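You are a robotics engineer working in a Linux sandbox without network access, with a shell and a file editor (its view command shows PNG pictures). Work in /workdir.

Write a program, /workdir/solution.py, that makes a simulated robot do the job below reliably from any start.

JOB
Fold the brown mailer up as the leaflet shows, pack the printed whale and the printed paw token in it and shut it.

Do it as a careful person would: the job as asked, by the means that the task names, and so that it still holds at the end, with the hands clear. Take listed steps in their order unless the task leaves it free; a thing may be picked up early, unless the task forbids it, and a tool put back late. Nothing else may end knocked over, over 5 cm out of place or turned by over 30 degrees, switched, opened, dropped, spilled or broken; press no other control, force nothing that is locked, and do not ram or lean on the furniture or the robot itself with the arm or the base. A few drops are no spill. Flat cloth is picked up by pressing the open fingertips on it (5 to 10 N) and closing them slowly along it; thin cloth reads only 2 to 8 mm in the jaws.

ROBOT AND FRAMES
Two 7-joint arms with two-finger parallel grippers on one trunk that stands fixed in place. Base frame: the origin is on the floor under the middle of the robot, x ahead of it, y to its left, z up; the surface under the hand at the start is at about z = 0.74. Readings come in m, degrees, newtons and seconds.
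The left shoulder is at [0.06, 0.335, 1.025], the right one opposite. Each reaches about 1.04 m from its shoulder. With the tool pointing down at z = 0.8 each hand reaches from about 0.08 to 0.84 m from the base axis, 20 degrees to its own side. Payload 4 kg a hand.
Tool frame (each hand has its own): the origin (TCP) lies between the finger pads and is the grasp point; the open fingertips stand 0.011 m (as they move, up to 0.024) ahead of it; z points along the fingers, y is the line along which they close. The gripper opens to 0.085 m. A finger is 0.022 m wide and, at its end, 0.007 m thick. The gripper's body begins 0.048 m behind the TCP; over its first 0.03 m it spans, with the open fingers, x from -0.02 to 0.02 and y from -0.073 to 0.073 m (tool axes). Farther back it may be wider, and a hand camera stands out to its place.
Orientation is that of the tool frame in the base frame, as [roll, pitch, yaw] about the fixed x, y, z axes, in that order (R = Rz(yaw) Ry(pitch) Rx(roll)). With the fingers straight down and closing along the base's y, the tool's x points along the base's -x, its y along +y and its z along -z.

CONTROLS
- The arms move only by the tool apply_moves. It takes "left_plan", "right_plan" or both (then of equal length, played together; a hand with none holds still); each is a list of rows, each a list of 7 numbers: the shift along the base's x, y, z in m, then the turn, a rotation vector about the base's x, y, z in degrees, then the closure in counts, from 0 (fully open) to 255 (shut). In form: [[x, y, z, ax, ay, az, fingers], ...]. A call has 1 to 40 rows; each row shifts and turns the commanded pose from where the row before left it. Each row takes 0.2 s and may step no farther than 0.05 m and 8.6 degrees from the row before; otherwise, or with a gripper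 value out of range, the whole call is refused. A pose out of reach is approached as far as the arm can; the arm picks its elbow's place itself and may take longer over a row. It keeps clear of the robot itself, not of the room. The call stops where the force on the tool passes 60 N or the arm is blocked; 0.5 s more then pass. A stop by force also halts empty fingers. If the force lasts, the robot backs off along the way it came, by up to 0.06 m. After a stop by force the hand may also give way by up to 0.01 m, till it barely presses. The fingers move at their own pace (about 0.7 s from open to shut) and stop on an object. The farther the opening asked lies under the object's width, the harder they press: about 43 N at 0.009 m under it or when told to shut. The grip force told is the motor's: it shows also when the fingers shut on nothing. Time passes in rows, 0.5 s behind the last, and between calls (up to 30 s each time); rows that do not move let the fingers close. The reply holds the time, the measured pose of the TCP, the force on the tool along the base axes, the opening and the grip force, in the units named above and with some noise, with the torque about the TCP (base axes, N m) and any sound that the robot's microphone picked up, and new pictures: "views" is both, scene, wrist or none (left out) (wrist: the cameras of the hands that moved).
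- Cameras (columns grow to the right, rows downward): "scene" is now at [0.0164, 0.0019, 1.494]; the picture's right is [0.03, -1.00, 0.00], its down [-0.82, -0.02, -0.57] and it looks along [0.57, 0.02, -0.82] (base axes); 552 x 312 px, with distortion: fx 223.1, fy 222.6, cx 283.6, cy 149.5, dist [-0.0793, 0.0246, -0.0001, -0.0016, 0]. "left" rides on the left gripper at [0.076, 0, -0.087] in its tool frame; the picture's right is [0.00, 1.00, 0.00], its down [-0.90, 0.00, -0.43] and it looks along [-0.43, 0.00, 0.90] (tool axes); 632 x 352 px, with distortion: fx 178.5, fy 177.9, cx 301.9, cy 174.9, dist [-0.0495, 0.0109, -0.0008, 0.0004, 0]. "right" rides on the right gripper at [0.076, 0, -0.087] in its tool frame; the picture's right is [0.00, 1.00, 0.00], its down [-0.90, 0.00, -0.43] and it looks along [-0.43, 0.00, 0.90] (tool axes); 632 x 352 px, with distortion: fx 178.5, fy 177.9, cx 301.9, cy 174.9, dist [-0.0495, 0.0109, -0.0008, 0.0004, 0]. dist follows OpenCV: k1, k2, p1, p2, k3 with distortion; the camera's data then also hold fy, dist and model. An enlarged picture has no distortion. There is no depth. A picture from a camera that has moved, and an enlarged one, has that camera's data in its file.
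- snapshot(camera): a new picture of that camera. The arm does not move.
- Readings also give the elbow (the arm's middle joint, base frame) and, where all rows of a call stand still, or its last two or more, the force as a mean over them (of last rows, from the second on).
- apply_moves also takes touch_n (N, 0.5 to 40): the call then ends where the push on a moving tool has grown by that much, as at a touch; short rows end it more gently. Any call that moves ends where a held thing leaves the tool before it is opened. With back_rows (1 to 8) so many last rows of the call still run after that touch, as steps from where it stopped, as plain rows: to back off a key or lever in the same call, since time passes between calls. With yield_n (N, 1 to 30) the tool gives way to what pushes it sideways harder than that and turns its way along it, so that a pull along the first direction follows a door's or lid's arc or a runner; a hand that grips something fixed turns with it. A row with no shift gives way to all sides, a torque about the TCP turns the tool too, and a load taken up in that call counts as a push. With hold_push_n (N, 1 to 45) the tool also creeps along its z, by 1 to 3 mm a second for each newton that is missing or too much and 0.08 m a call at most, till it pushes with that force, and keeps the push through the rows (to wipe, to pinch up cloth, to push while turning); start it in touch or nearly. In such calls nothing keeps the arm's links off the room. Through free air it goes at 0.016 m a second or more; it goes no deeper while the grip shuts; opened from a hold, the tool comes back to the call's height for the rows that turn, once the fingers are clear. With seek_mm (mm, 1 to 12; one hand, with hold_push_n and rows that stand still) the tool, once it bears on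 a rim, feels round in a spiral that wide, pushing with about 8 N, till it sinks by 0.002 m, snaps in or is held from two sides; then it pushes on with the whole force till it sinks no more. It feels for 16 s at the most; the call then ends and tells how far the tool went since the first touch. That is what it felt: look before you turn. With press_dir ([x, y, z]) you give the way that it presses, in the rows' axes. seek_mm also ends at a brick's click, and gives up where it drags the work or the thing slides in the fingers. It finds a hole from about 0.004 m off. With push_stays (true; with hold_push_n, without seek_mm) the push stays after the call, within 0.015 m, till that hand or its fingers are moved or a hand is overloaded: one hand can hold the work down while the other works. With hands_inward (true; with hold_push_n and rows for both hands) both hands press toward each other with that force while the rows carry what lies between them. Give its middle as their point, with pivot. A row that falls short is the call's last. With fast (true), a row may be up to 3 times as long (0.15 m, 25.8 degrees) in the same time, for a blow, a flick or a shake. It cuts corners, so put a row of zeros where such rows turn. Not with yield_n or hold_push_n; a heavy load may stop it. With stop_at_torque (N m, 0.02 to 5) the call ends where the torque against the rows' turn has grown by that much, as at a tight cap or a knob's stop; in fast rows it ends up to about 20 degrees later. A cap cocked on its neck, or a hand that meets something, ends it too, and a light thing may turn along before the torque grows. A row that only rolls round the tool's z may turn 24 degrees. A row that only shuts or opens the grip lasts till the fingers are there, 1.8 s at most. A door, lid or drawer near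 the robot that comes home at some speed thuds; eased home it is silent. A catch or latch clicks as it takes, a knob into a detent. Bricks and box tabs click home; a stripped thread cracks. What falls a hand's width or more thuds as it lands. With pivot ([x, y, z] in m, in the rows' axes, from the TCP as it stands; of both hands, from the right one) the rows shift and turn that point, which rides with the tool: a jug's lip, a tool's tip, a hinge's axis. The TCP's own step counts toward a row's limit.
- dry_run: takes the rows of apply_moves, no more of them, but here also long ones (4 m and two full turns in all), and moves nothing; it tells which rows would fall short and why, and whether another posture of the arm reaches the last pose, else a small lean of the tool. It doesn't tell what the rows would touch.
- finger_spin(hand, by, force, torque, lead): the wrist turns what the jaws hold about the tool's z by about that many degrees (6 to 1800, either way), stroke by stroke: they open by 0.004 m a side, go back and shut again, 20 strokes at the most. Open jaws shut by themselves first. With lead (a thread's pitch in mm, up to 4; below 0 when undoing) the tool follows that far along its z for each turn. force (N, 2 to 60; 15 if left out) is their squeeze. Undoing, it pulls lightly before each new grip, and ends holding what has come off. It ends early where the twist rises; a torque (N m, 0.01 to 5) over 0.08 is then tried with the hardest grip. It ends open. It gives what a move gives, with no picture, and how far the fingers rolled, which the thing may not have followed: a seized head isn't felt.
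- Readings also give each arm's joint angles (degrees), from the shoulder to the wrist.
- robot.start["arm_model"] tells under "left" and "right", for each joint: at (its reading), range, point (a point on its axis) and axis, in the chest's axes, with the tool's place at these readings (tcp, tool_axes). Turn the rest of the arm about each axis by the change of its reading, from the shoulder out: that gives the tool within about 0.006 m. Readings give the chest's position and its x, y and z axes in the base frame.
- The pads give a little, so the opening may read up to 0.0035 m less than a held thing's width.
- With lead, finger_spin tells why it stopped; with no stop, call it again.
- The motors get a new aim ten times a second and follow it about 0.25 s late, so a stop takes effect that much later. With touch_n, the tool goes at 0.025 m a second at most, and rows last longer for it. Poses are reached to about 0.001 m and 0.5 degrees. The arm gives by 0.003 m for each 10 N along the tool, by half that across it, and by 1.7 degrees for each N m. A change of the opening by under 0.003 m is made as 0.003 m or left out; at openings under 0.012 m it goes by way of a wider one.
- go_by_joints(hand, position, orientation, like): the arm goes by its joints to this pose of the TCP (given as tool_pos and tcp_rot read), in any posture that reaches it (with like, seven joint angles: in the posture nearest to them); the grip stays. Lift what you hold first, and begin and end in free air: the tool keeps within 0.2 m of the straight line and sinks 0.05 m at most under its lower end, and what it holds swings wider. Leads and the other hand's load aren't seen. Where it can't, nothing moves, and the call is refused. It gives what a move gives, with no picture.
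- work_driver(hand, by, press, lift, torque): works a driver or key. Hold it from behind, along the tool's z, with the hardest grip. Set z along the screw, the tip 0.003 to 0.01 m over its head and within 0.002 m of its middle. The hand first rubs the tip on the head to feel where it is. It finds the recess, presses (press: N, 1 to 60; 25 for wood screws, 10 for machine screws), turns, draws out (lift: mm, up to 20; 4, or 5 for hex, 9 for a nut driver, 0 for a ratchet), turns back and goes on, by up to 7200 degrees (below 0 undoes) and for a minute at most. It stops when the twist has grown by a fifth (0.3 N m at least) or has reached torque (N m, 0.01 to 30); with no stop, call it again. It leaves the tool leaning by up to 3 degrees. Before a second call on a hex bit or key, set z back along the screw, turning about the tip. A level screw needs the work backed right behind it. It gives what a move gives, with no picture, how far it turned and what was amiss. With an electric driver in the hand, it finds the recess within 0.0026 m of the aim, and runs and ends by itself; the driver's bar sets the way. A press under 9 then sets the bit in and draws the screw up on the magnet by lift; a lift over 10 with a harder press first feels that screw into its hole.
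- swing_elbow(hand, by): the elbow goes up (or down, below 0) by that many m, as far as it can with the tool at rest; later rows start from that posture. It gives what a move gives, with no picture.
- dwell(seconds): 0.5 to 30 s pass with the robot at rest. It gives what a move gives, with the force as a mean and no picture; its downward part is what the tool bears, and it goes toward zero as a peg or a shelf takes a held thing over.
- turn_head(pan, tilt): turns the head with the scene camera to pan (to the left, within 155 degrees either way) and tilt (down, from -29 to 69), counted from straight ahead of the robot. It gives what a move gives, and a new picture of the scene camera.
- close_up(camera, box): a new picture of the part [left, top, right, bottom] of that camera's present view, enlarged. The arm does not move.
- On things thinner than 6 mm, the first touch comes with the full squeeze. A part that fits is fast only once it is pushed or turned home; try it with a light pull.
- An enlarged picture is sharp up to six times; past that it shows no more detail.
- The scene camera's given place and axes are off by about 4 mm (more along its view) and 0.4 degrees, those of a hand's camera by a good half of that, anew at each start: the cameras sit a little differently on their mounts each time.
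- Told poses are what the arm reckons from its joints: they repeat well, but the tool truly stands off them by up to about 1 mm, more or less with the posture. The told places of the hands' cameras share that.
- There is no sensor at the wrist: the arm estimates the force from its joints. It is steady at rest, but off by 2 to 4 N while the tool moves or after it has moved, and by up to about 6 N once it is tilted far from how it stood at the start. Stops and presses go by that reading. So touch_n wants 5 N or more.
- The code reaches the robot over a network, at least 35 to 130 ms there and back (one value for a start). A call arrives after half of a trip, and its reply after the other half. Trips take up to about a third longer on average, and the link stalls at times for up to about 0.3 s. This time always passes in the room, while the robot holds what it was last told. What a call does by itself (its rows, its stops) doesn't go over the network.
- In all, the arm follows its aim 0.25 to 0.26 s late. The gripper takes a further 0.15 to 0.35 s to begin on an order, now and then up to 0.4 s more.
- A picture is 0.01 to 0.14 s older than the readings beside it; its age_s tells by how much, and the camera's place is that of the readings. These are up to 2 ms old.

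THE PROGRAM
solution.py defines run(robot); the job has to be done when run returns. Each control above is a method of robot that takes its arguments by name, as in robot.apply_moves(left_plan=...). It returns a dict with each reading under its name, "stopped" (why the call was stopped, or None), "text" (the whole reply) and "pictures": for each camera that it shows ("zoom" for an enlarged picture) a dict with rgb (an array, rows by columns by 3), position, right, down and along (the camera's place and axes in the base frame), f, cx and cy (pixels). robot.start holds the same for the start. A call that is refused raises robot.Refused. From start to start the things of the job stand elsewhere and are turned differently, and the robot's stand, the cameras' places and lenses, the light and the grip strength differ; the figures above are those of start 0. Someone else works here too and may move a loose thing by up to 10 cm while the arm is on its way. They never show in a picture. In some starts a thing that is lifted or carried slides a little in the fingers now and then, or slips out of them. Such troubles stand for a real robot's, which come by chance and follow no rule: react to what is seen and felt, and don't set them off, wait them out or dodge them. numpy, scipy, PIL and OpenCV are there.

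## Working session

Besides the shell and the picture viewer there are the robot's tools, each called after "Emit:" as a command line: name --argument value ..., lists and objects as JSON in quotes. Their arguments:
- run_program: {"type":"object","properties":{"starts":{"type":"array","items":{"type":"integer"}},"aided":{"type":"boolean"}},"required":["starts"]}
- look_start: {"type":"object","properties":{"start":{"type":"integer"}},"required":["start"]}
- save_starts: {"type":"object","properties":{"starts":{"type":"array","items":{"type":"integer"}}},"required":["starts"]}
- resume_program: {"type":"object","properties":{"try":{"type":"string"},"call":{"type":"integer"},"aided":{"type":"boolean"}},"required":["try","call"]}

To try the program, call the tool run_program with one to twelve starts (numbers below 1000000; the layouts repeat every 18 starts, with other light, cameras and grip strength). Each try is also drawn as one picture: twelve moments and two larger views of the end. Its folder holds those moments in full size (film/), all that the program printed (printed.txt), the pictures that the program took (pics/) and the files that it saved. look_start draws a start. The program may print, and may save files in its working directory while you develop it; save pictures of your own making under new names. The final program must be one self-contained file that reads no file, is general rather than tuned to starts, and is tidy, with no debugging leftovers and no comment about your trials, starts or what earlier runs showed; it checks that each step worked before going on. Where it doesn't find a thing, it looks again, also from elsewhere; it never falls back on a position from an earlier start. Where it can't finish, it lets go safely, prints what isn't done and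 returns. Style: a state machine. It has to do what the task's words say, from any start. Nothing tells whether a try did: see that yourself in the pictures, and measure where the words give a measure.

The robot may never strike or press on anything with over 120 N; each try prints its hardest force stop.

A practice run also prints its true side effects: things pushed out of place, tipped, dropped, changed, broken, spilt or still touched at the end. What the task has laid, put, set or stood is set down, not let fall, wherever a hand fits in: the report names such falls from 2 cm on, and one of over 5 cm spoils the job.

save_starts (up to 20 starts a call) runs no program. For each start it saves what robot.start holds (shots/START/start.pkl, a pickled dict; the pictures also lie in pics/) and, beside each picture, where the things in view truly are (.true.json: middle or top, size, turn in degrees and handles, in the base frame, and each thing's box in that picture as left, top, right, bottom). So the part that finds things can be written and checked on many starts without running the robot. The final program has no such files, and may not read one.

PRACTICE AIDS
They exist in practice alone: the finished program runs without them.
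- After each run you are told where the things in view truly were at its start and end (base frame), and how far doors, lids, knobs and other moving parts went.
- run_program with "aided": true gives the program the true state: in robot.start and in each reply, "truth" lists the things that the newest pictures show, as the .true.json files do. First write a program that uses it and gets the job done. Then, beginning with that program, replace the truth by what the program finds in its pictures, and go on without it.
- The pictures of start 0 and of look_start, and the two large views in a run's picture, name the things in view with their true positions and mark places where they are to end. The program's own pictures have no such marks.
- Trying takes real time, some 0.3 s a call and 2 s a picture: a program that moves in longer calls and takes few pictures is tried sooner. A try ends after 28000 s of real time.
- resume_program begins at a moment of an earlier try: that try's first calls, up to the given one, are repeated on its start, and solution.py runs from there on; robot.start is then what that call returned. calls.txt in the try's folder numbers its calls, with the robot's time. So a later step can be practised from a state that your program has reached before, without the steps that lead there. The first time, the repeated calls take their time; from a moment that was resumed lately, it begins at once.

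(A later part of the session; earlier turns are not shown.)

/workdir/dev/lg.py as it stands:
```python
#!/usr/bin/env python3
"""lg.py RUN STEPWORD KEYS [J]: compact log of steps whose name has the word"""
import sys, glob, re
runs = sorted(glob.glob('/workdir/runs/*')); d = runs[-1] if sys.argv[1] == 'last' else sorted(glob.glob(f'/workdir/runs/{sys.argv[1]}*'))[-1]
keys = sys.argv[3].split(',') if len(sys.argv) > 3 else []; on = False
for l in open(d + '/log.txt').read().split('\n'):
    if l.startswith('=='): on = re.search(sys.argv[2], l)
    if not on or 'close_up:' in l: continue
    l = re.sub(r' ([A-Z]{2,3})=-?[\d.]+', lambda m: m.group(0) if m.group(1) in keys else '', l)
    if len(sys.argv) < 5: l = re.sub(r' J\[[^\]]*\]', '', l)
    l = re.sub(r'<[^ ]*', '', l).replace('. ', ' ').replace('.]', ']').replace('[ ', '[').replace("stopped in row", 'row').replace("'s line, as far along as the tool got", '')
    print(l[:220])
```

Emit:
run_program --starts '[8,16,1,15,5,9]' --aided true

```text
start 8: the program ran to its end; ended at 837 s after 354 calls; force stops 0; side effects: none; picture: runs/052_start8/film.png
truly, at the start (base frame, m): brown mailer middle [0.484, 0.007, 0.741], turned -116.0 degrees; printed whale middle [0.518, 0.287, 0.748], turned -65.0 degrees; brown mailer inside top [0.487, 0.005, 0.743], turned -116.0 degrees; printed paw token middle [0.56, -0.301, 0.748], turned -72.0 degrees; brown mailer left inner wall middle [0.563, 0.166, 0.741], turned to -0.0 degrees (shut 90.0, open 0.0); brown mailer left front ear middle [0.46, 0.132, 0.741], turned to -0.0 degrees (shut 90.0, open 0.0); brown mailer left wall top middle [0.549, 0.138, 0.741], turned to -0.0 degrees (shut 90.0, open 0.0); brown mailer left outer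 wall middle [0.534, 0.108, 0.741], turned to -0.0 degrees (shut 90.0, open 0.0); brown mailer right inner wall middle [0.405, -0.152, 0.741], turned to -0.0 degrees (shut 90.0, open 0.0); brown mailer right back ear middle [0.508, -0.118, 0.741], turned to 0.0 degrees (shut 90.0, open 0.0); brown mailer right lid wing middle [0.581, -0.146, 0.741], turned to 0.0 degrees (shut 90.0, open 0.0); brown mailer right wall top middle [0.419, -0.124, 0.741], turned to -0.0 degrees (shut 90.0, open 0.0); brown mailer right outer wall middle [0.433, -0.094, 0.741], turned to -0.0 degrees (shut 90.0, open 0.0); brown mailer left back ear middle [0.598, 0.063, 0.741], turned to 0.0 degrees (shut 90.0, open 0.0); brown mailer front wall middle [0.414, 0.042, 0.741], turned to 0.0 degrees (shut 90.0, open 0.0); brown mailer right front ear middle [0.37, -0.049, 0.741], turned to -0.0 degrees (shut 90.0, open 0.0)
truly, at the end (base frame, m): printed whale middle [0.483, -0.009, 0.751], turned 6.0 degrees; brown mailer right wall top middle [0.483, -0.124, 0.8], turned to 94.1 degrees (shut 90.0, open 0.0); brown mailer left wall top middle [0.476, 0.036, 0.8], turned to 93.8 degrees (shut 90.0, open 0.0); brown mailer right outer wall middle [0.483, -0.127, 0.771], turned to 89.5 degrees (shut 90.0, open 0.0); brown mailer left outer wall middle [0.476, 0.04, 0.771], turned to 89.5 degrees (shut 90.0, open 0.0); brown mailer right inner wall middle [0.483, -0.12, 0.771], turned to 85.2 degrees (shut 90.0, open 0.0); brown mailer right lid wing middle [0.484, -0.114, 0.777], turned to 94.8 degrees (shut 90.0, open 0.0); brown mailer left inner wall middle [0.476, 0.032, 0.771], turned to 85.5 degrees (shut 90.0, open 0.0); shipping box middle [0.744, -0.272, 0.77], turned -132.0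 degrees; brown mailer lid middle [0.48, -0.044, 0.798], turned to 91.4 degrees (shut 90.0, open 0.0); brown mailer back wall middle [0.528, -0.042, 0.771], turned to 91.1 degrees (shut 90.0, open 0.0); brown mailer front wall middle [0.43, -0.046, 0.771], turned to 89.3 degrees (shut 90.0, open 0.0)
truly, parts that move: brown mailer left inner wall turns from 90 (shut) to 0 (open) degrees: -0 at the start, -0 to 111.2 on the way, 85.5 at the end; brown mailer left front ear turns from 90 (shut) to 0 (open) degrees: -0 at the start, -12.1 to 158.2 on the way, 89.4 at the end; brown mailer left wall top turns from 90 (shut) to 0 (open) degrees: -0 at the start, -0 to 94.1 on the way, 93.8 at the end; brown mailer left outer wall turns from 90 (shut) to 0 (open) degrees: -0 at the start, -0 to 90.5 on the way, 89.5 at the end; brown mailer right inner wall turns from 90 (shut) to 0 (open) degrees: -0 at the start, -0 to 100.1 on the way, 85.2 at the end; brown mailer right back ear turns from 90 (shut) to 0 (open) degrees: 0 at the start, -10.1 to 157.3 on the way, 89.4 at the end; brown mailer right lid wing turns from 90 (shut) to 0 (open) degrees: 0 at the start, -0.7 to 161.5 on the way, 94.8 at the end; brown mailer right wall top turns from 90 (shut) to 0 (open) degrees: -0 at the start, -0.4 to 98.8 on the way, 94.1 at the end
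Not done: shut the lid
real 1338s

start 16: the program ran to its end; ended at 874 s after 367 calls; force stops 0; side effects: none; picture: runs/052_start16/film.png
truly, at the start (base frame, m): brown mailer middle [0.476, 0.178, 0.741], turned -88.0 degrees; printed whale middle [0.563, 0.398, 0.748], turned -44.0 degrees; brown mailer inside top [0.48, 0.178, 0.743], turned -88.0 degrees; printed paw token middle [0.512, -0.196, 0.748], turned -78.0 degrees; brown mailer left inner wall middle [0.47, 0.356, 0.741], turned to -0.0 degrees (shut 90.0, open 0.0); brown mailer left wall top middle [0.471, 0.324, 0.741], turned to -0.0 degrees (shut 90.0, open 0.0); brown mailer left outer wall middle [0.472, 0.291, 0.741], turned to -0.0 degrees (shut 90.0, open 0.0); brown mailer left back ear middle [0.549, 0.282, 0.741], turned to 0.0 degrees (shut 90.0, open 0.0); brown mailer left front ear middle [0.396, 0.277, 0.741], turned to -0.0 degrees (shut 90.0, open 0.0); brown mailer left lid wing middle [0.628, 0.277, 0.741], turned to 0.0 degrees (shut 90.0, open 0.0); brown mailer right inner wall middle [0.482, 0.0, 0.741], turned to -0.0 degrees (shut 90.0, open 0.0); brown mailer right wall top middle [0.481, 0.032, 0.741], turned to -0.0 degrees (shut 90.0, open 0.0); brown mailer back wall middle [0.554, 0.181, 0.741], turned to -0.0 degrees (shut 90.0, open 0.0); brown mailer right outer wall middle [0.48, 0.065, 0.741], turned to -0.0 degrees (shut 90.0, open 0.0); brown mailer front wall middle [0.398, 0.176, 0.741], turned to 0.0 degrees (shut 90.0, open 0.0); brown mailer right front ear middle [0.402, 0.074, 0.741], turned to -0.0 degrees (shut 90.0, open 0.0)
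truly, at the end (base frame, m): printed whale middle [0.473, 0.135, 0.751], turned 1.0 degrees; brown mailer right wall top middle [0.464, 0.021, 0.8], turned to 94.0 degrees (shut 90.0, open 0.0); brown mailer left wall top middle [0.471, 0.181, 0.8], turned to 93.6 degrees (shut 90.0, open 0.0); brown mailer right outer wall middle [0.464, 0.018, 0.771], turned to 89.5 degrees (shut 90.0, open 0.0); brown mailer left outer wall middle [0.472, 0.185, 0.771], turned to 89.6 degrees (shut 90.0, open 0.0); brown mailer right front ear middle [0.436, 0.022, 0.77], turned to 89.4 degrees (shut 90.0, open 0.0); brown mailer right inner wall middle [0.464, 0.025, 0.771], turned to 85.3 degrees (shut 90.0, open 0.0); brown mailer right lid wing middle [0.466, 0.03, 0.777], turned to 92.8 degrees (shut 90.0, open 0.0); brown mailer left inner wall middle [0.471, 0.177, 0.771], turned to 85.7 degrees (shut 90.0, open 0.0); brown mailer lid middle [0.468, 0.101, 0.798], turned to 91.4 degrees (shut 90.0, open 0.0); brown mailer back wall middle [0.516, 0.099, 0.771], turned to 91.1 degrees (shut 90.0, open 0.0); brown mailer tuck flap middle [0.421, 0.103, 0.77], turned to 88.1 degrees (shut 90.0, open 0.0); brown mailer front wall middle [0.418, 0.103, 0.771], turned to 89.3 degrees (shut 90.0, open 0.0); shipping box middle [0.78, -0.194, 0.77], turned 43.0 degrees
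truly, parts that move: brown mailer left inner wall turns from 90 (shut) to 0 (open) degrees: -0 at the start, -0 to 112.3 on the way, 85.7 at the end; brown mailer left wall top turns from 90 (shut) to 0 (open) degrees: -0 at the start, -0 to 94.1 on the way, 93.6 at the end; brown mailer left outer wall turns from 90 (shut) to 0 (open) degrees: -0 at the start, -0 to 90.4 on the way, 89.6 at the end; brown mailer left back ear turns from 90 (shut) to 0 (open) degrees: 0 at the start, -8.5 to 155.6 on the way, 89.4 at the end; brown mailer left front ear turns from 90 (shut) to 0 (open) degrees: -0 at the start, -4 to 158.5 on the way, 89.6 at the end; brown mailer left lid wing turns from 90 (shut) to 0 (open) degrees: 0 at the start, -0.1 to 158 on the way, 92.9 at the end; brown mailer right inner wall turns from 90 (shut) to 0 (open) degrees: -0 at the start, -0 to 100.5 on the way, 85.3 at the end; brown mailer right wall top turns from 90 (shut) to 0 (open) degrees: -0 at the start, -0.4 to 98.8 on the way, 94 at the end
Not done: shut the lid
real 1450s

start 1: the program ran to its end; ended at 799 s after 338 calls; force stops 0; side effects: none; picture: runs/052_start1/film.png
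truly, at the start (base frame, m): brown mailer middle [0.539, -0.043, 0.741], turned -105.0 degrees; printed whale middle [0.609, 0.22, 0.748], turned -83.0 degrees; brown mailer inside top [0.543, -0.044, 0.743], turned -105.0 degrees; printed paw token middle [0.609, -0.398, 0.748], turned -61.0 degrees; brown mailer left inner wall middle [0.585, 0.129, 0.741], turned to -0.0 degrees (shut 90.0, open 0.0); brown mailer left wall top middle [0.577, 0.098, 0.741], turned to -0.0 degrees (shut 90.0, open 0.0); brown mailer left front ear middle [0.491, 0.075, 0.741], turned to -0.0 degrees (shut 90.0, open 0.0); brown mailer left outer wall middle [0.568, 0.066, 0.741], turned to -0.0 degrees (shut 90.0, open 0.0); brown mailer left back ear middle [0.639, 0.035, 0.741], turned to 0.0 degrees (shut 90.0, open 0.0); brown mailer front wall middle [0.463, -0.023, 0.741], turned to 0.0 degrees (shut 90.0, open 0.0); brown mailer right inner wall middle [0.493, -0.215, 0.741], turned to -0.0 degrees (shut 90.0, open 0.0); brown mailer back wall middle [0.615, -0.063, 0.741], turned to -0.0 degrees (shut 90.0, open 0.0); brown mailer left lid wing middle [0.713, 0.007, 0.741], turned to 0.0 degrees (shut 90.0, open 0.0); brown mailer right wall top middle [0.501, -0.184, 0.741], turned to -0.0 degrees (shut 90.0, open 0.0); brown mailer right outer wall middle [0.51, -0.152, 0.741], turned to -0.0 degrees (shut 90.0, open 0.0); brown mailer right front ear middle [0.438, -0.121, 0.741], turned to -0.0 degrees (shut 90.0, open 0.0)
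truly, at the end (base frame, m): printed whale middle [0.486, -0.002, 0.751], turned 3.0 degrees; brown mailer right wall top middle [0.481, -0.117, 0.8], turned to 94.2 degrees (shut 90.0, open 0.0); brown mailer left wall top middle [0.483, 0.044, 0.8], turned to 93.8 degrees (shut 90.0, open 0.0); brown mailer right outer wall middle [0.481, -0.12, 0.771], turned to 89.5 degrees (shut 90.0, open 0.0); brown mailer left outer wall middle [0.484, 0.047, 0.771], turned to 89.5 degrees (shut 90.0, open 0.0); brown mailer right inner wall middle [0.481, -0.113, 0.771], turned to 85.1 degrees (shut 90.0, open 0.0); brown mailer left inner wall middle [0.483, 0.04, 0.771], turned to 85.5 degrees (shut 90.0, open 0.0); brown mailer lid middle [0.482, -0.036, 0.798], turned to 91.5 degrees (shut 90.0, open 0.0); brown mailer back wall middle [0.53, -0.037, 0.771], turned to 91.1 degrees (shut 90.0, open 0.0); brown mailer front wall middle [0.433, -0.036, 0.771], turned to 89.3 degrees (shut 90.0, open 0.0); shipping box middle [0.807, -0.494, 0.77], turned 26.0 degrees
truly, parts that move: brown mailer left inner wall turns from 90 (shut) to 0 (open) degrees: -0 at the start, -0 to 111 on the way, 85.5 at the end; brown mailer left wall top turns from 90 (shut) to 0 (open) degrees: -0 at the start, -0 to 94.1 on the way, 93.8 at the end; brown mailer left front ear turns from 90 (shut) to 0 (open) degrees: -0 at the start, -16.6 to 158.1 on the way, 89.4 at the end; brown mailer left outer wall turns from 90 (shut) to 0 (open) degrees: -0 at the start, -0 to 90.5 on the way, 89.5 at the end; brown mailer left back ear turns from 90 (shut) to 0 (open) degrees: 0 at the start, -7.5 to 156.5 on the way, 89.4 at the end; brown mailer front wall turns from 90 (shut) to 0 (open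) degrees: 0 at the start, -2.4 to 142.2 on the way, 89.3 at the end; brown mailer right inner wall turns from 90 (shut) to 0 (open) degrees: -0 at the start, -0 to 100.1 on the way, 85.1 at the end; brown mailer back wall turns from 90 (shut) to 0 (open) degrees: -0 at the start, -0 to 139.9 on the way, 91.1 at the end
Not done: shut the lid
real 1279s

start 15: the program ran to its end; ended at 817 s after 357 calls; force stops 0; side effects: none; picture: runs/052_start15/film.png
truly, at the start (base frame, m): brown mailer middle [0.477, 0.006, 0.741], turned -83.0 degrees; printed whale middle [0.551, 0.233, 0.748], turned 109.0 degrees; brown mailer inside top [0.481, 0.007, 0.743], turned -83.0 degrees; printed paw token middle [0.493, -0.307, 0.748], turned -80.0 degrees; brown mailer right inner wall middle [0.499, -0.17, 0.741], turned to -0.0 degrees (shut 90.0, open 0.0); brown mailer left inner wall middle [0.456, 0.183, 0.741], turned to -0.0 degrees (shut 90.0, open 0.0); brown mailer right wall top middle [0.495, -0.138, 0.741], turned to -0.0 degrees (shut 90.0, open 0.0); brown mailer left wall top middle [0.46, 0.151, 0.741], turned to -0.0 degrees (shut 90.0, open 0.0); brown mailer left back ear middle [0.541, 0.116, 0.741], turned to 0.0 degrees (shut 90.0, open 0.0); brown mailer left outer wall middle [0.464, 0.119, 0.741], turned to -0.0 degrees (shut 90.0, open 0.0); brown mailer right outer wall middle [0.491, -0.106, 0.741], turned to -0.0 degrees (shut 90.0, open 0.0); brown mailer right back ear middle [0.566, -0.085, 0.741], turned to 0.0 degrees (shut 90.0, open 0.0); brown mailer right front ear middle [0.413, -0.103, 0.741], turned to -0.0 degrees (shut 90.0, open 0.0); brown mailer left lid wing middle [0.62, 0.118, 0.741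], turned to 0.0 degrees (shut 90.0, open 0.0); brown mailer left front ear middle [0.389, 0.098, 0.741], turned to -0.0 degrees (shut 90.0, open 0.0); brown mailer back wall middle [0.555, 0.016, 0.741], turned to -0.0 degrees (shut 90.0, open 0.0)
truly, at the end (base frame, m): printed whale middle [0.487, 0.025, 0.751], turned 11.0 degrees; brown mailer right wall top middle [0.479, -0.089, 0.8], turned to 94.0 degrees (shut 90.0, open 0.0); brown mailer left wall top middle [0.483, 0.071, 0.8], turned to 93.8 degrees (shut 90.0, open 0.0); brown mailer right outer wall middle [0.479, -0.093, 0.771], turned to 89.5 degrees (shut 90.0, open 0.0); brown mailer left outer wall middle [0.483, 0.074, 0.771], turned to 89.5 degrees (shut 90.0, open 0.0); brown mailer right inner wall middle [0.479, -0.086, 0.771], turned to 85.3 degrees (shut 90.0, open 0.0); brown mailer left inner wall middle [0.483, 0.067, 0.771], turned to 85.5 degrees (shut 90.0, open 0.0); brown mailer left lid wing middle [0.484, 0.062, 0.777], turned to 93.2 degrees (shut 90.0, open 0.0); shipping box middle [0.689, -0.458, 0.77], turned 4.0 degrees; brown mailer lid middle [0.482, -0.009, 0.798], turned to 91.4 degrees (shut 90.0, open 0.0); brown mailer back wall middle [0.53, -0.01, 0.771], turned to 91.1 degrees (shut 90.0, open 0.0); brown mailer tuck flap middle [0.435, -0.008, 0.77], turned to 88.2 degrees (shut 90.0, open 0.0); brown mailer front wall middle [0.432, -0.008, 0.771], turned to 89.3 degrees (shut 90.0, open 0.0)
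truly, parts that move: brown mailer right inner wall turns from 90 (shut) to 0 (open) degrees: -0 at the start, -0 to 108.8 on the way, 85.3 at the end; brown mailer left inner wall turns from 90 (shut) to 0 (open) degrees: -0 at the start, -0 to 109.5 on the way, 85.5 at the end; brown mailer right wall top turns from 90 (shut) to 0 (open) degrees: -0 at the start, -0.4 to 98.1 on the way, 94 at the end; brown mailer left wall top turns from 90 (shut) to 0 (open) degrees: -0 at the start, -0 to 94.1 on the way, 93.8 at the end; brown mailer left back ear turns from 90 (shut) to 0 (open) degrees: 0 at the start, -8.9 to 157.1 on the way, 89.4 at the end; brown mailer left outer wall turns from 90 (shut) to 0 (open) degrees: -0 at the start, -0 to 90.5 on the way, 89.5 at the end; brown mailer right outer wall turns from 90 (shut) to 0 (open) degrees: -0 at the start, -0 to 90.5 on the way, 89.5 at the end; brown mailer right back ear turns from 90 (shut) to 0 (open) degrees: 0 at the start, -8.9 to 158.9 on the way, 89.4 at the end
pack the whale: the thing slipped out of the left hand
Not done: shut the lid
real 1233s

start 5: the program ran to its end; ended at 809 s after 349 calls; force stops 0; side effects: none; picture: runs/052_start5/film.png
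truly, at the start (base frame, m): brown mailer middle [0.555, 0.061, 0.741], turned -88.0 degrees; printed whale middle [0.66, 0.322, 0.748], turned 96.0 degrees; brown mailer inside top [0.559, 0.061, 0.743], turned -88.0 degrees; printed paw token middle [0.63, -0.258, 0.748], turned -68.0 degrees; brown mailer left wall top middle [0.55, 0.207, 0.741], turned to -0.0 degrees (shut 90.0, open 0.0); brown mailer left inner wall middle [0.548, 0.239, 0.741], turned to -0.0 degrees (shut 90.0, open 0.0); brown mailer left front ear middle [0.474, 0.159, 0.741], turned to -0.0 degrees (shut 90.0, open 0.0); brown mailer left outer wall middle [0.551, 0.174, 0.741], turned to -0.0 degrees (shut 90.0, open 0.0); brown mailer left back ear middle [0.628, 0.165, 0.741], turned to 0.0 degrees (shut 90.0, open 0.0); brown mailer front wall middle [0.477, 0.058, 0.741], turned to 0.0 degrees (shut 90.0, open 0.0); brown mailer right front ear middle [0.483, -0.043, 0.741], turned to -0.0 degrees (shut 90.0, open 0.0); brown mailer back wall middle [0.634, 0.064, 0.741], turned to -0.0 degrees (shut 90.0, open 0.0); brown mailer left lid wing middle [0.707, 0.161, 0.741], turned to 0.0 degrees (shut 90.0, open 0.0); brown mailer right wall top middle [0.561, -0.085, 0.741], turned to -0.0 degrees (shut 90.0, open 0.0); brown mailer right inner wall middle [0.563, -0.117, 0.741], turned to -0.0 degrees (shut 90.0, open 0.0); brown mailer right outer wall middle [0.56, -0.052, 0.741], turned to -0.0 degrees (shut 90.0, open 0.0)
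truly, at the end (base frame, m): brown mailer middle [0.486, -0.063, 0.741], turned -102.0 degrees; printed whale middle [0.497, -0.027, 0.751], turned -10.0 degrees; brown mailer inside top [0.49, -0.064, 0.743], turned -102.0 degrees; printed paw token middle [0.473, -0.09, 0.751], turned -79.0 degrees; brown mailer right lid wing middle [0.473, -0.133, 0.824], turned to 93.2 degrees (shut 90.0, open 0.0); brown mailer right wall top middle [0.47, -0.142, 0.8], turned to 94.2 degrees (shut 90.0, open 0.0); brown mailer left lid wing middle [0.501, 0.006, 0.824], turned to 93.7 degrees (shut 90.0, open 0.0); brown mailer right outer wall middle [0.469, -0.145, 0.771], turned to 89.6 degrees (shut 90.0, open 0.0); brown mailer left wall top middle [0.502, 0.016, 0.8], turned to 92.7 degrees (shut 90.0, open 0.0); brown mailer right inner wall middle [0.47, -0.138, 0.771], turned to 85.1 degrees (shut 90.0, open 0.0); brown mailer left outer wall middle [0.502, 0.019, 0.771], turned to 89.5 degrees (shut 90.0, open 0.0); brown mailer left inner wall middle [0.501, 0.012, 0.772], turned to 86.6 degrees (shut 90.0, open 0.0); brown mailer tuck flap middle [0.45, -0.056, 0.868], turned to 66.1 degrees (shut 90.0, open 0.0); brown mailer lid middle [0.503, -0.067, 0.838], turned to 37.5 degrees (shut 90.0, open 0.0); brown mailer back wall middle [0.533, -0.073, 0.771], turned to 91.2 degrees (shut 90.0, open 0.0); brown mailer front wall middle [0.437, -0.053, 0.771], turned to 89.6 degrees (shut 90.0, open 0.0)
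truly, parts that move: brown mailer left wall top turns from 90 (shut) to 0 (open) degrees: -0 at the start, -0 to 94.1 on the way, 92.7 at the end; brown mailer left inner wall turns from 90 (shut) to 0 (open) degrees: -0 at the start, -0 to 109.5 on the way, 86.6 at the end; brown mailer left front ear turns from 90 (shut) to 0 (open) degrees: -0 at the start, -9.7 to 159.1 on the way, 89.7 at the end; brown mailer left outer wall turns from 90 (shut) to 0 (open) degrees: -0 at the start, -0 to 90.5 on the way, 89.5 at the end; brown mailer left back ear turns from 90 (shut) to 0 (open) degrees: 0 at the start, -9.2 to 157.1 on the way, 89.4 at the end; brown mailer front wall turns from 90 (shut) to 0 (open) degrees: 0 at the start, -2.4 to 139.5 on the way, 89.6 at the end; brown mailer right front ear turns from 90 (shut) to 0 (open) degrees: -0 at the start, -9.7 to 157.8 on the way, 89.4 at the end; brown mailer back wall turns from 90 (shut) to 0 (open) degrees: -0 at the start, -0.1 to 140.7 on the way, 91.2 at the end
pack the token: the token is not under the hand
Not done: shut the lid
real 1327s

start 9: the program ran to its end; ended at 911 s after 389 calls; force stops 0; side effects: none; picture: runs/052_start9/film.png
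truly, at the start (base frame, m): brown mailer middle [0.476, -0.149, 0.741], turned -66.0 degrees; printed whale middle [0.551, 0.257, 0.748], turned 123.0 degrees; brown mailer inside top [0.479, -0.147, 0.743], turned -66.0 degrees; printed paw token middle [0.509, -0.398, 0.748], turned -86.0 degrees; brown mailer left lid wing middle [0.58, -0.001, 0.741], turned to 0.0 degrees (shut 90.0, open 0.0); brown mailer left back ear middle [0.505, -0.025, 0.741], turned to 0.0 degrees (shut 90.0, open 0.0); brown mailer left inner wall middle [0.404, 0.014, 0.741], turned to -0.0 degrees (shut 90.0, open 0.0); brown mailer left wall top middle [0.417, -0.015, 0.741], turned to -0.0 degrees (shut 90.0, open 0.0); brown mailer right front ear middle [0.446, -0.273, 0.741], turned to -0.0 degrees (shut 90.0, open 0.0); brown mailer left outer wall middle [0.43, -0.046, 0.741], turned to -0.0 degrees (shut 90.0, open 0.0); brown mailer right wall top middle [0.535, -0.282, 0.741], turned to -0.0 degrees (shut 90.0, open 0.0); brown mailer right outer wall middle [0.521, -0.252, 0.741], turned to -0.0 degrees (shut 90.0, open 0.0); brown mailer lid middle [0.618, -0.086, 0.741], turned to -0.0 degrees (shut 90.0, open 0.0); brown mailer right inner wall middle [0.547, -0.312, 0.741], turned to -0.0 degrees (shut 90.0, open 0.0); brown mailer back wall middle [0.548, -0.117, 0.741], turned to -0.0 degrees (shut 90.0, open 0.0); brown mailer tuck flap middle [0.685, -0.057, 0.741], turned to -0.0 degrees (shut 90.0, open 0.0)
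truly, at the end (base frame, m): printed whale middle [0.489, 0.018, 0.751], turned 4.0 degrees; shipping box middle [0.645, -0.419, 0.77], turned 89.0 degrees; brown mailer left wall top middle [0.486, 0.063, 0.8], turned to 93.7 degrees (shut 90.0, open 0.0); brown mailer right wall top middle [0.481, -0.098, 0.8], turned to 94.2 degrees (shut 90.0, open 0.0); brown mailer left outer wall middle [0.486, 0.066, 0.771], turned to 89.5 degrees (shut 90.0, open 0.0); brown mailer right outer wall middle [0.481, -0.101, 0.771], turned to 89.6 degrees (shut 90.0, open 0.0); brown mailer left inner wall middle [0.486, 0.059, 0.771], turned to 85.6 degrees (shut 90.0, open 0.0); brown mailer right inner wall middle [0.482, -0.094, 0.771], turned to 85.1 degrees (shut 90.0, open 0.0); brown mailer right lid wing middle [0.483, -0.088, 0.777], turned to 95.5 degrees (shut 90.0, open 0.0); brown mailer lid middle [0.484, -0.018, 0.798], turned to 91.4 degrees (shut 90.0, open 0.0); brown mailer tuck flap middle [0.437, -0.016, 0.77], turned to 88.1 degrees (shut 90.0, open 0.0); brown mailer front wall middle [0.434, -0.016, 0.771], turned to 89.3 degrees (shut 90.0, open 0.0); brown mailer back wall middle [0.532, -0.019, 0.771], turned to 91.1 degrees (shut 90.0, open 0.0)
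truly, parts that move: brown mailer left lid wing turns from 90 (shut) to 0 (open) degrees: 0 at the start, 0 to 157.6 on the way, 92.7 at the end; brown mailer left back ear turns from 90 (shut) to 0 (open) degrees: 0 at the start, -8.4 to 157.4 on the way, 89.4 at the end; brown mailer left inner wall turns from 90 (shut) to 0 (open) degrees: -0 at the start, -0 to 110.6 on the way, 85.6 at the end; brown mailer left wall top turns from 90 (shut) to 0 (open) degrees: -0 at the start, -0 to 94.1 on the way, 93.7 at the end; brown mailer right front ear turns from 90 (shut) to 0 (open) degrees: -0 at the start, -13.4 to 158.1 on the way, 89.4 at the end; brown mailer left outer wall turns from 90 (shut) to 0 (open) degrees: -0 at the start, -0 to 90.5 on the way, 89.5 at the end; brown mailer right wall top turns from 90 (shut) to 0 (open) degrees: -0 at the start, -0.4 to 98.7 on the way, 94.2 at the end; brown mailer right outer wall turns from 90 (shut) to 0 (open) degrees: -0 at the start, -0 to 90.4 on the way, 89.6 at the end
Not done: shut the lid
real 1547s
```

```bash
cd /workdir; python3 dev/sum.py 052
```

```text
===== 052_start1
17 find things: M539,-43,-15 f00
29 slide blank to the: M436,-52,-1 f68
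48 lift lid: BA=28 M436,-53,-2 RFE+5 f65
64 raise front wall: FR=85 LFE=-5 RFE=-5 M(443,-53,764,-3,t27) err [-5.4 0.6 0.7] RFE+6 f88
86 raise back wall: BA=82 M436,-52,-3 f66
98 slide mailer back: BA=78 M472,-33,-1 f90
117 fold left ears in: FR=73 BA=74 LFE=92 LBE=92 M472,-32,-1 f85
136 fold right ears in: FR=76 RFE=93 RBE=92 M473,-33,-1 f81
150 square back wall: BA=82 LFE=85 M473,-33,-1 LFE+5 f84
181 roll left wall ove: FR=90 BA=88 LFE=89 LBE=89 LO=90 LT=94 LI=85 M475,-35,-1 f84
213 roll right wall ov: RFE=89 RBE=89 RO=90 RT=94 RI=85 M475,-34,0 RFE+7 f91
234 pack whale: M476,-34,0 RFE+7 whale!13 w[ 4. 35. 11.]y3t0 p[ 133. -364. 8.]y-61t0 f91
255 pack token: M476,-34,0 RFE+8 whale!13 w[ 4. 35. 11.]y3t0 token!11 p[ -5. -30. 11.]y-66t0 f91
269 crease tuck flap: TU=66 M478,-34,0 RFE+9 whale!16 token!9 f91
282 fold left wing in: LW=92 M480,-34,0 RFE+9 whale!14 token!10 f89
297 fold right wing in: RW=96 M480,-34,-1 RFE+9 whale!14 token!10 f88
318 shut lid: LID=92 TU=88 M481,-35,-1 RFE+9 TU-5 whale!13 token!9 f93
338 shut lid: M482,-36,-1 RFE+9 TU-5 whale!12 token!9 f93
===== 052_start15
17 find things: M477,6,7 f00
29 slide blank to the: M383,-40,0 FR+5 f65
48 lift lid: BA=27 M381,-42,-1 FR+5 f58
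64 raise front wall: FR=84 M381,-42,-1 err [ 1.7 -0.6 -0. ] f59
86 raise back wall: BA=82 M381,-41,-1 err [ 1.5 -1.2 0. ] f46
98 slide mailer back: BA=76 M474,-4,-2 f74
117 fold left ears in: FR=75 BA=70 LFE=93 LBE=92 M474,-4,-2 f72
136 fold right ears in: BA=74 RFE=94 RBE=93 M474,-4,-2 f72
150 square back wall: BA=83 M475,-4,-2 f76
182 roll left wall ove: FR=90 BA=88 LFE=89 LBE=89 LO=90 LT=94 LI=85 M476,-7,-2 RFE+4 FR-16 f54
213 roll right wall ov: RFE=89 RBE=89 RO=90 RT=94 RI=85 M477,-6,-1 RBE+4 RFE+9 FR-19 f56
233 pack whale: M477,-6,-1 RBE+4 RFE+9 FR-22 w[ 31. 240. 8.]y84t180 p[ 21. -301. 8.]y-80t0 f55
254 pack whale: M477,-6,-1 RFE+9 LFE-5 FR-23 whale!12 w[ 5. 34. 11.]y11t180 p[ 21. -301. 8.]y-80t0 f55
275 pack token: M477,-6,-1 RFE+9 LFE-5 FR-24 whale!12 w[ 5. 34. 11.]y11t180 token!10 p[ -3. -32. 11.]y-83t0 f54
289 crease tuck flap: TU=69 M477,-7,-1 err [1.5 0. 0.1] RFE+8 LFE-5 FR-25 whale!13 token!9 f62
302 fold left wing in: LW=93 M480,-7,-1 RFE+9 LFE-5 FR-25 whale!14 token!9 f63
317 fold right wing in: RW=95 M480,-8,-1 RFE+9 LFE-5 FR-24 whale!13 token!9 f63
337 shut lid: LID=91 TU=88 M481,-8,-1 RFE+8 LFE-5 FR-25 whale!12 token!9 f57
357 shut lid: M481,-9,-1 RFE+8 LFE-5 FR-25 whale!11 token!8 f57
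===== 052_start16
17 find things: M476,178,2 f00
29 slide blank to the: M386,14,-2 whale!10 f63
48 lift lid: BA=27 M384,13,-2 f57
64 raise front wall: FR=81 M385,13,-2 f69
86 raise back wall: BA=82 M384,13,-2 f65
98 slide mailer back: BA=75 M475,100,-4 f93
110 slide mailer back: M464,43,1 f93
122 slide mailer back: M467,105,-2 f92
141 fold left ears in: FR=72 LFE=93 LBE=91 M467,104,-2 f87
160 fold right ears in: LFE=90 RFE=93 RBE=91 M467,104,-2 f84
174 square back wall: BA=82 M467,105,-2 f85
209 roll left wall ove: FR=90 BA=89 LO=90 LT=94 LI=86 M466,103,-2 FR-11 f65
241 roll right wall ov: RFE=89 RO=90 RT=94 RI=85 M465,103,-2 f92
263 pack whale: M464,103,-2 whale!9 w[ 6. 34. 11.]y2t0 p[ 58. -297. 8.]y-78t0 f92
284 pack token: M464,103,-2 whale!9 w[ 6. 34. 11.]y2t0 p[ -3. -32. 11.]y-84t0 f93
298 crease tuck flap: TU=67 M465,103,-2 whale!11 f92
311 fold left wing in: LW=93 M465,103,-2 whale!10 f91
326 fold right wing in: RW=93 M467,103,-2 whale!10 f89
347 shut lid: LID=91 TU=88 M467,102,-2 TU-5 whale!9 f94
367 shut lid: M468,101,-3 RW-5 TU-5 whale!9 f94
===== 052_start5
17 find things: M555,61,2 f00
28 slide blank to the: M485,6,1 err [-0.4 -1.5 -0.1] FR+5 f59
47 lift lid: BA=29 M483,4,-1 FR+5 f63
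63 raise front wall: FR=83 M483,4,-1 f69
85 raise back wall: BA=82 M483,4,-1 f67
97 slide mailer back: BA=79 M520,-1,1 f89
116 fold left ears in: FR=73 BA=74 LFE=93 LBE=92 M521,0,1 f84
135 fold right ears in: RFE=93 RBE=92 M521,0,1 err [ 0.3 -1.5 0.1] f82
149 square back wall: BA=83 M522,-1,1 f82
181 roll left wall ove: FR=90 BA=88 LFE=89 LBE=89 LO=90 LT=94 LI=85 M523,-2,1 FR-14 RFE+4 f54
212 roll right wall ov: RFE=89 RBE=89 RO=90 RT=94 RI=85 M523,-2,1 FR-13 RFE+8 f59
233 pack whale: M523,-2,1 FR-6 RFE+9 whale!14 w[ 7. 33. 11.]y4t0 p[ 103. -258. 8.]y-68t0 f67
254 pack token: M523,-2,1 RFE+9 whale!14 w[ 7. 33. 11.]y4t0 token!96 p[ -3. -32. 11.]y-66t0 f85
265 pack token: M523,-43,-1 RFE+9 whale!14 w[ 6. 35. 11.]y2t0 token!12 p[ -2. -30. 11.]y-68t0 f86
279 crease tuck flap: TU=66 M526,-44,-1 RFE+10 whale!17 token!11 f88
292 fold left wing in: LW=94 M528,-44,-1 RFE+8 whale!18 token!11 f87
307 fold right wing in: RW=93 M528,-44,-1 RFE+9 whale!18 token!15 f86
329 shut lid: LID=62 TU=106 M505,-55,-7 RFE+8 TU-15 whale!38 token!43 f70
349 shut lid: LID=38 TU=66 M486,-63,-12 FR+9 RFE+8 whale!55 token!66 f63
===== 052_start8
17 find things: M484,7,-26 f00
29 slide blank to the: M388,-2,-3 f08
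41 slide blank to the: M381,-3,-1 FR+11 f09
60 lift lid: BA=28 M381,-4,-2 FR+5 f03
76 raise front wall: FR=84 M381,-4,-2 LBE-5 f16
98 raise back wall: BA=83 M380,-3,-2 f29
110 slide mailer back: BA=76 M474,-42,2 f63
129 fold left ears in: FR=73 LFE=93 LBE=90 M474,-42,3 f62
148 fold right ears in: LFE=87 RFE=93 RBE=92 M475,-42,2 f64
162 square back wall: BA=83 M474,-42,2 f65
196 roll left wall ove: FR=90 BA=88 LO=90 LT=94 LI=85 M475,-43,2 FR-4 f70
228 roll right wall ov: RFE=89 RBE=89 RO=90 RT=94 RI=85 M475,-42,3 RFE+6 f85
251 pack whale: M475,-42,3 RFE+8 whale!10 w[ 6. 35. 11.]y6t0 p[ 71. -263. 8.]y-72t0 f84
272 pack token: M475,-42,3 RFE+9 whale!10 w[ 6. 35. 11.]y6t0 token!10 p[ -4. -30. 11.]y-77t0 f86
286 crease tuck flap: TU=67 M476,-42,3 RFE+9 whale!11 f86
299 fold left wing in: LW=93 M478,-41,3 RFE+9 whale!12 token!8 f85
314 fold right wing in: RW=95 M478,-42,3 RFE+9 whale!11 token!9 f82
334 shut lid: LID=92 TU=88 M479,-43,3 RFE+8 TU-5 whale!9 f89
354 shut lid: M479,-44,3 RFE+8 TU-5 whale!8 f89
===== 052_start9
17 find things: M476,-149,24 f00
29 slide blank to the: M381,-39,2 FR+5 f64
41 slide blank to the: M384,-22,1 FR+4 f70
60 lift lid: BA=28 M384,-24,-1 FR+4 f68
76 raise front wall: FR=84 M(390,-24,764,-1,t27) err [-4.9 -0.3 -0.1] f91
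98 raise back wall: BA=82 M384,-24,-1 f66
110 slide mailer back: BA=77 M473,-13,0 TU+10 f70
129 fold left ears in: FR=75 BA=73 LFE=93 LBE=92 M474,-12,0 TU+20 f71
148 fold right ears in: RFE=93 RBE=93 M474,-12,0 TU+19 LFE+4 f69
162 square back wall: BA=82 M474,-12,0 TU+18 LFE+5 f68
201 roll left wall ove: FR=84 LO=51 LT=45 LI=63 M477,-15,0 LBE+5 TU+22 LFE+8 f60
234 roll left wall ove: FR=90 BA=88 LO=90 LT=94 LI=85 M478,-16,0 LBE+5 TU+9 LFE+8 f67
265 roll right wall ov: RFE=89 RBE=89 RO=90 RT=94 RI=85 M478,-16,0 LBE+4 RFE+8 LFE+8 f86
286 pack whale: M478,-16,0 RFE+8 LFE+8 whale!12 w[ 5. 35. 11.]y6t0 p[ 31. -382. 8.]y-86t0 f86
307 pack token: M478,-16,0 RFE+9 LFE+8 whale!12 w[ 5. 35. 11.]y6t0 token!10 p[ -4. -31. 11.]y-89t0 f86
321 crease tuck flap: TU=67 M480,-15,-1 RFE+8 LFE+8 whale!15 token!9 f90
334 fold left wing in: LW=93 M482,-15,-1 RFE+9 LFE+8 whale!16 token!9 f88
349 fold right wing in: RW=96 M482,-16,-1 RFE+9 LFE+8 whale!14 token!9 f85
369 shut lid: LID=92 TU=88 M483,-17,-1 RFE+9 TU-5 LFE+7 whale!13 token!9 f93
389 shut lid: M484,-18,-2 RFE+9 TU-5 LFE+7 whale!12 token!8 f92
```

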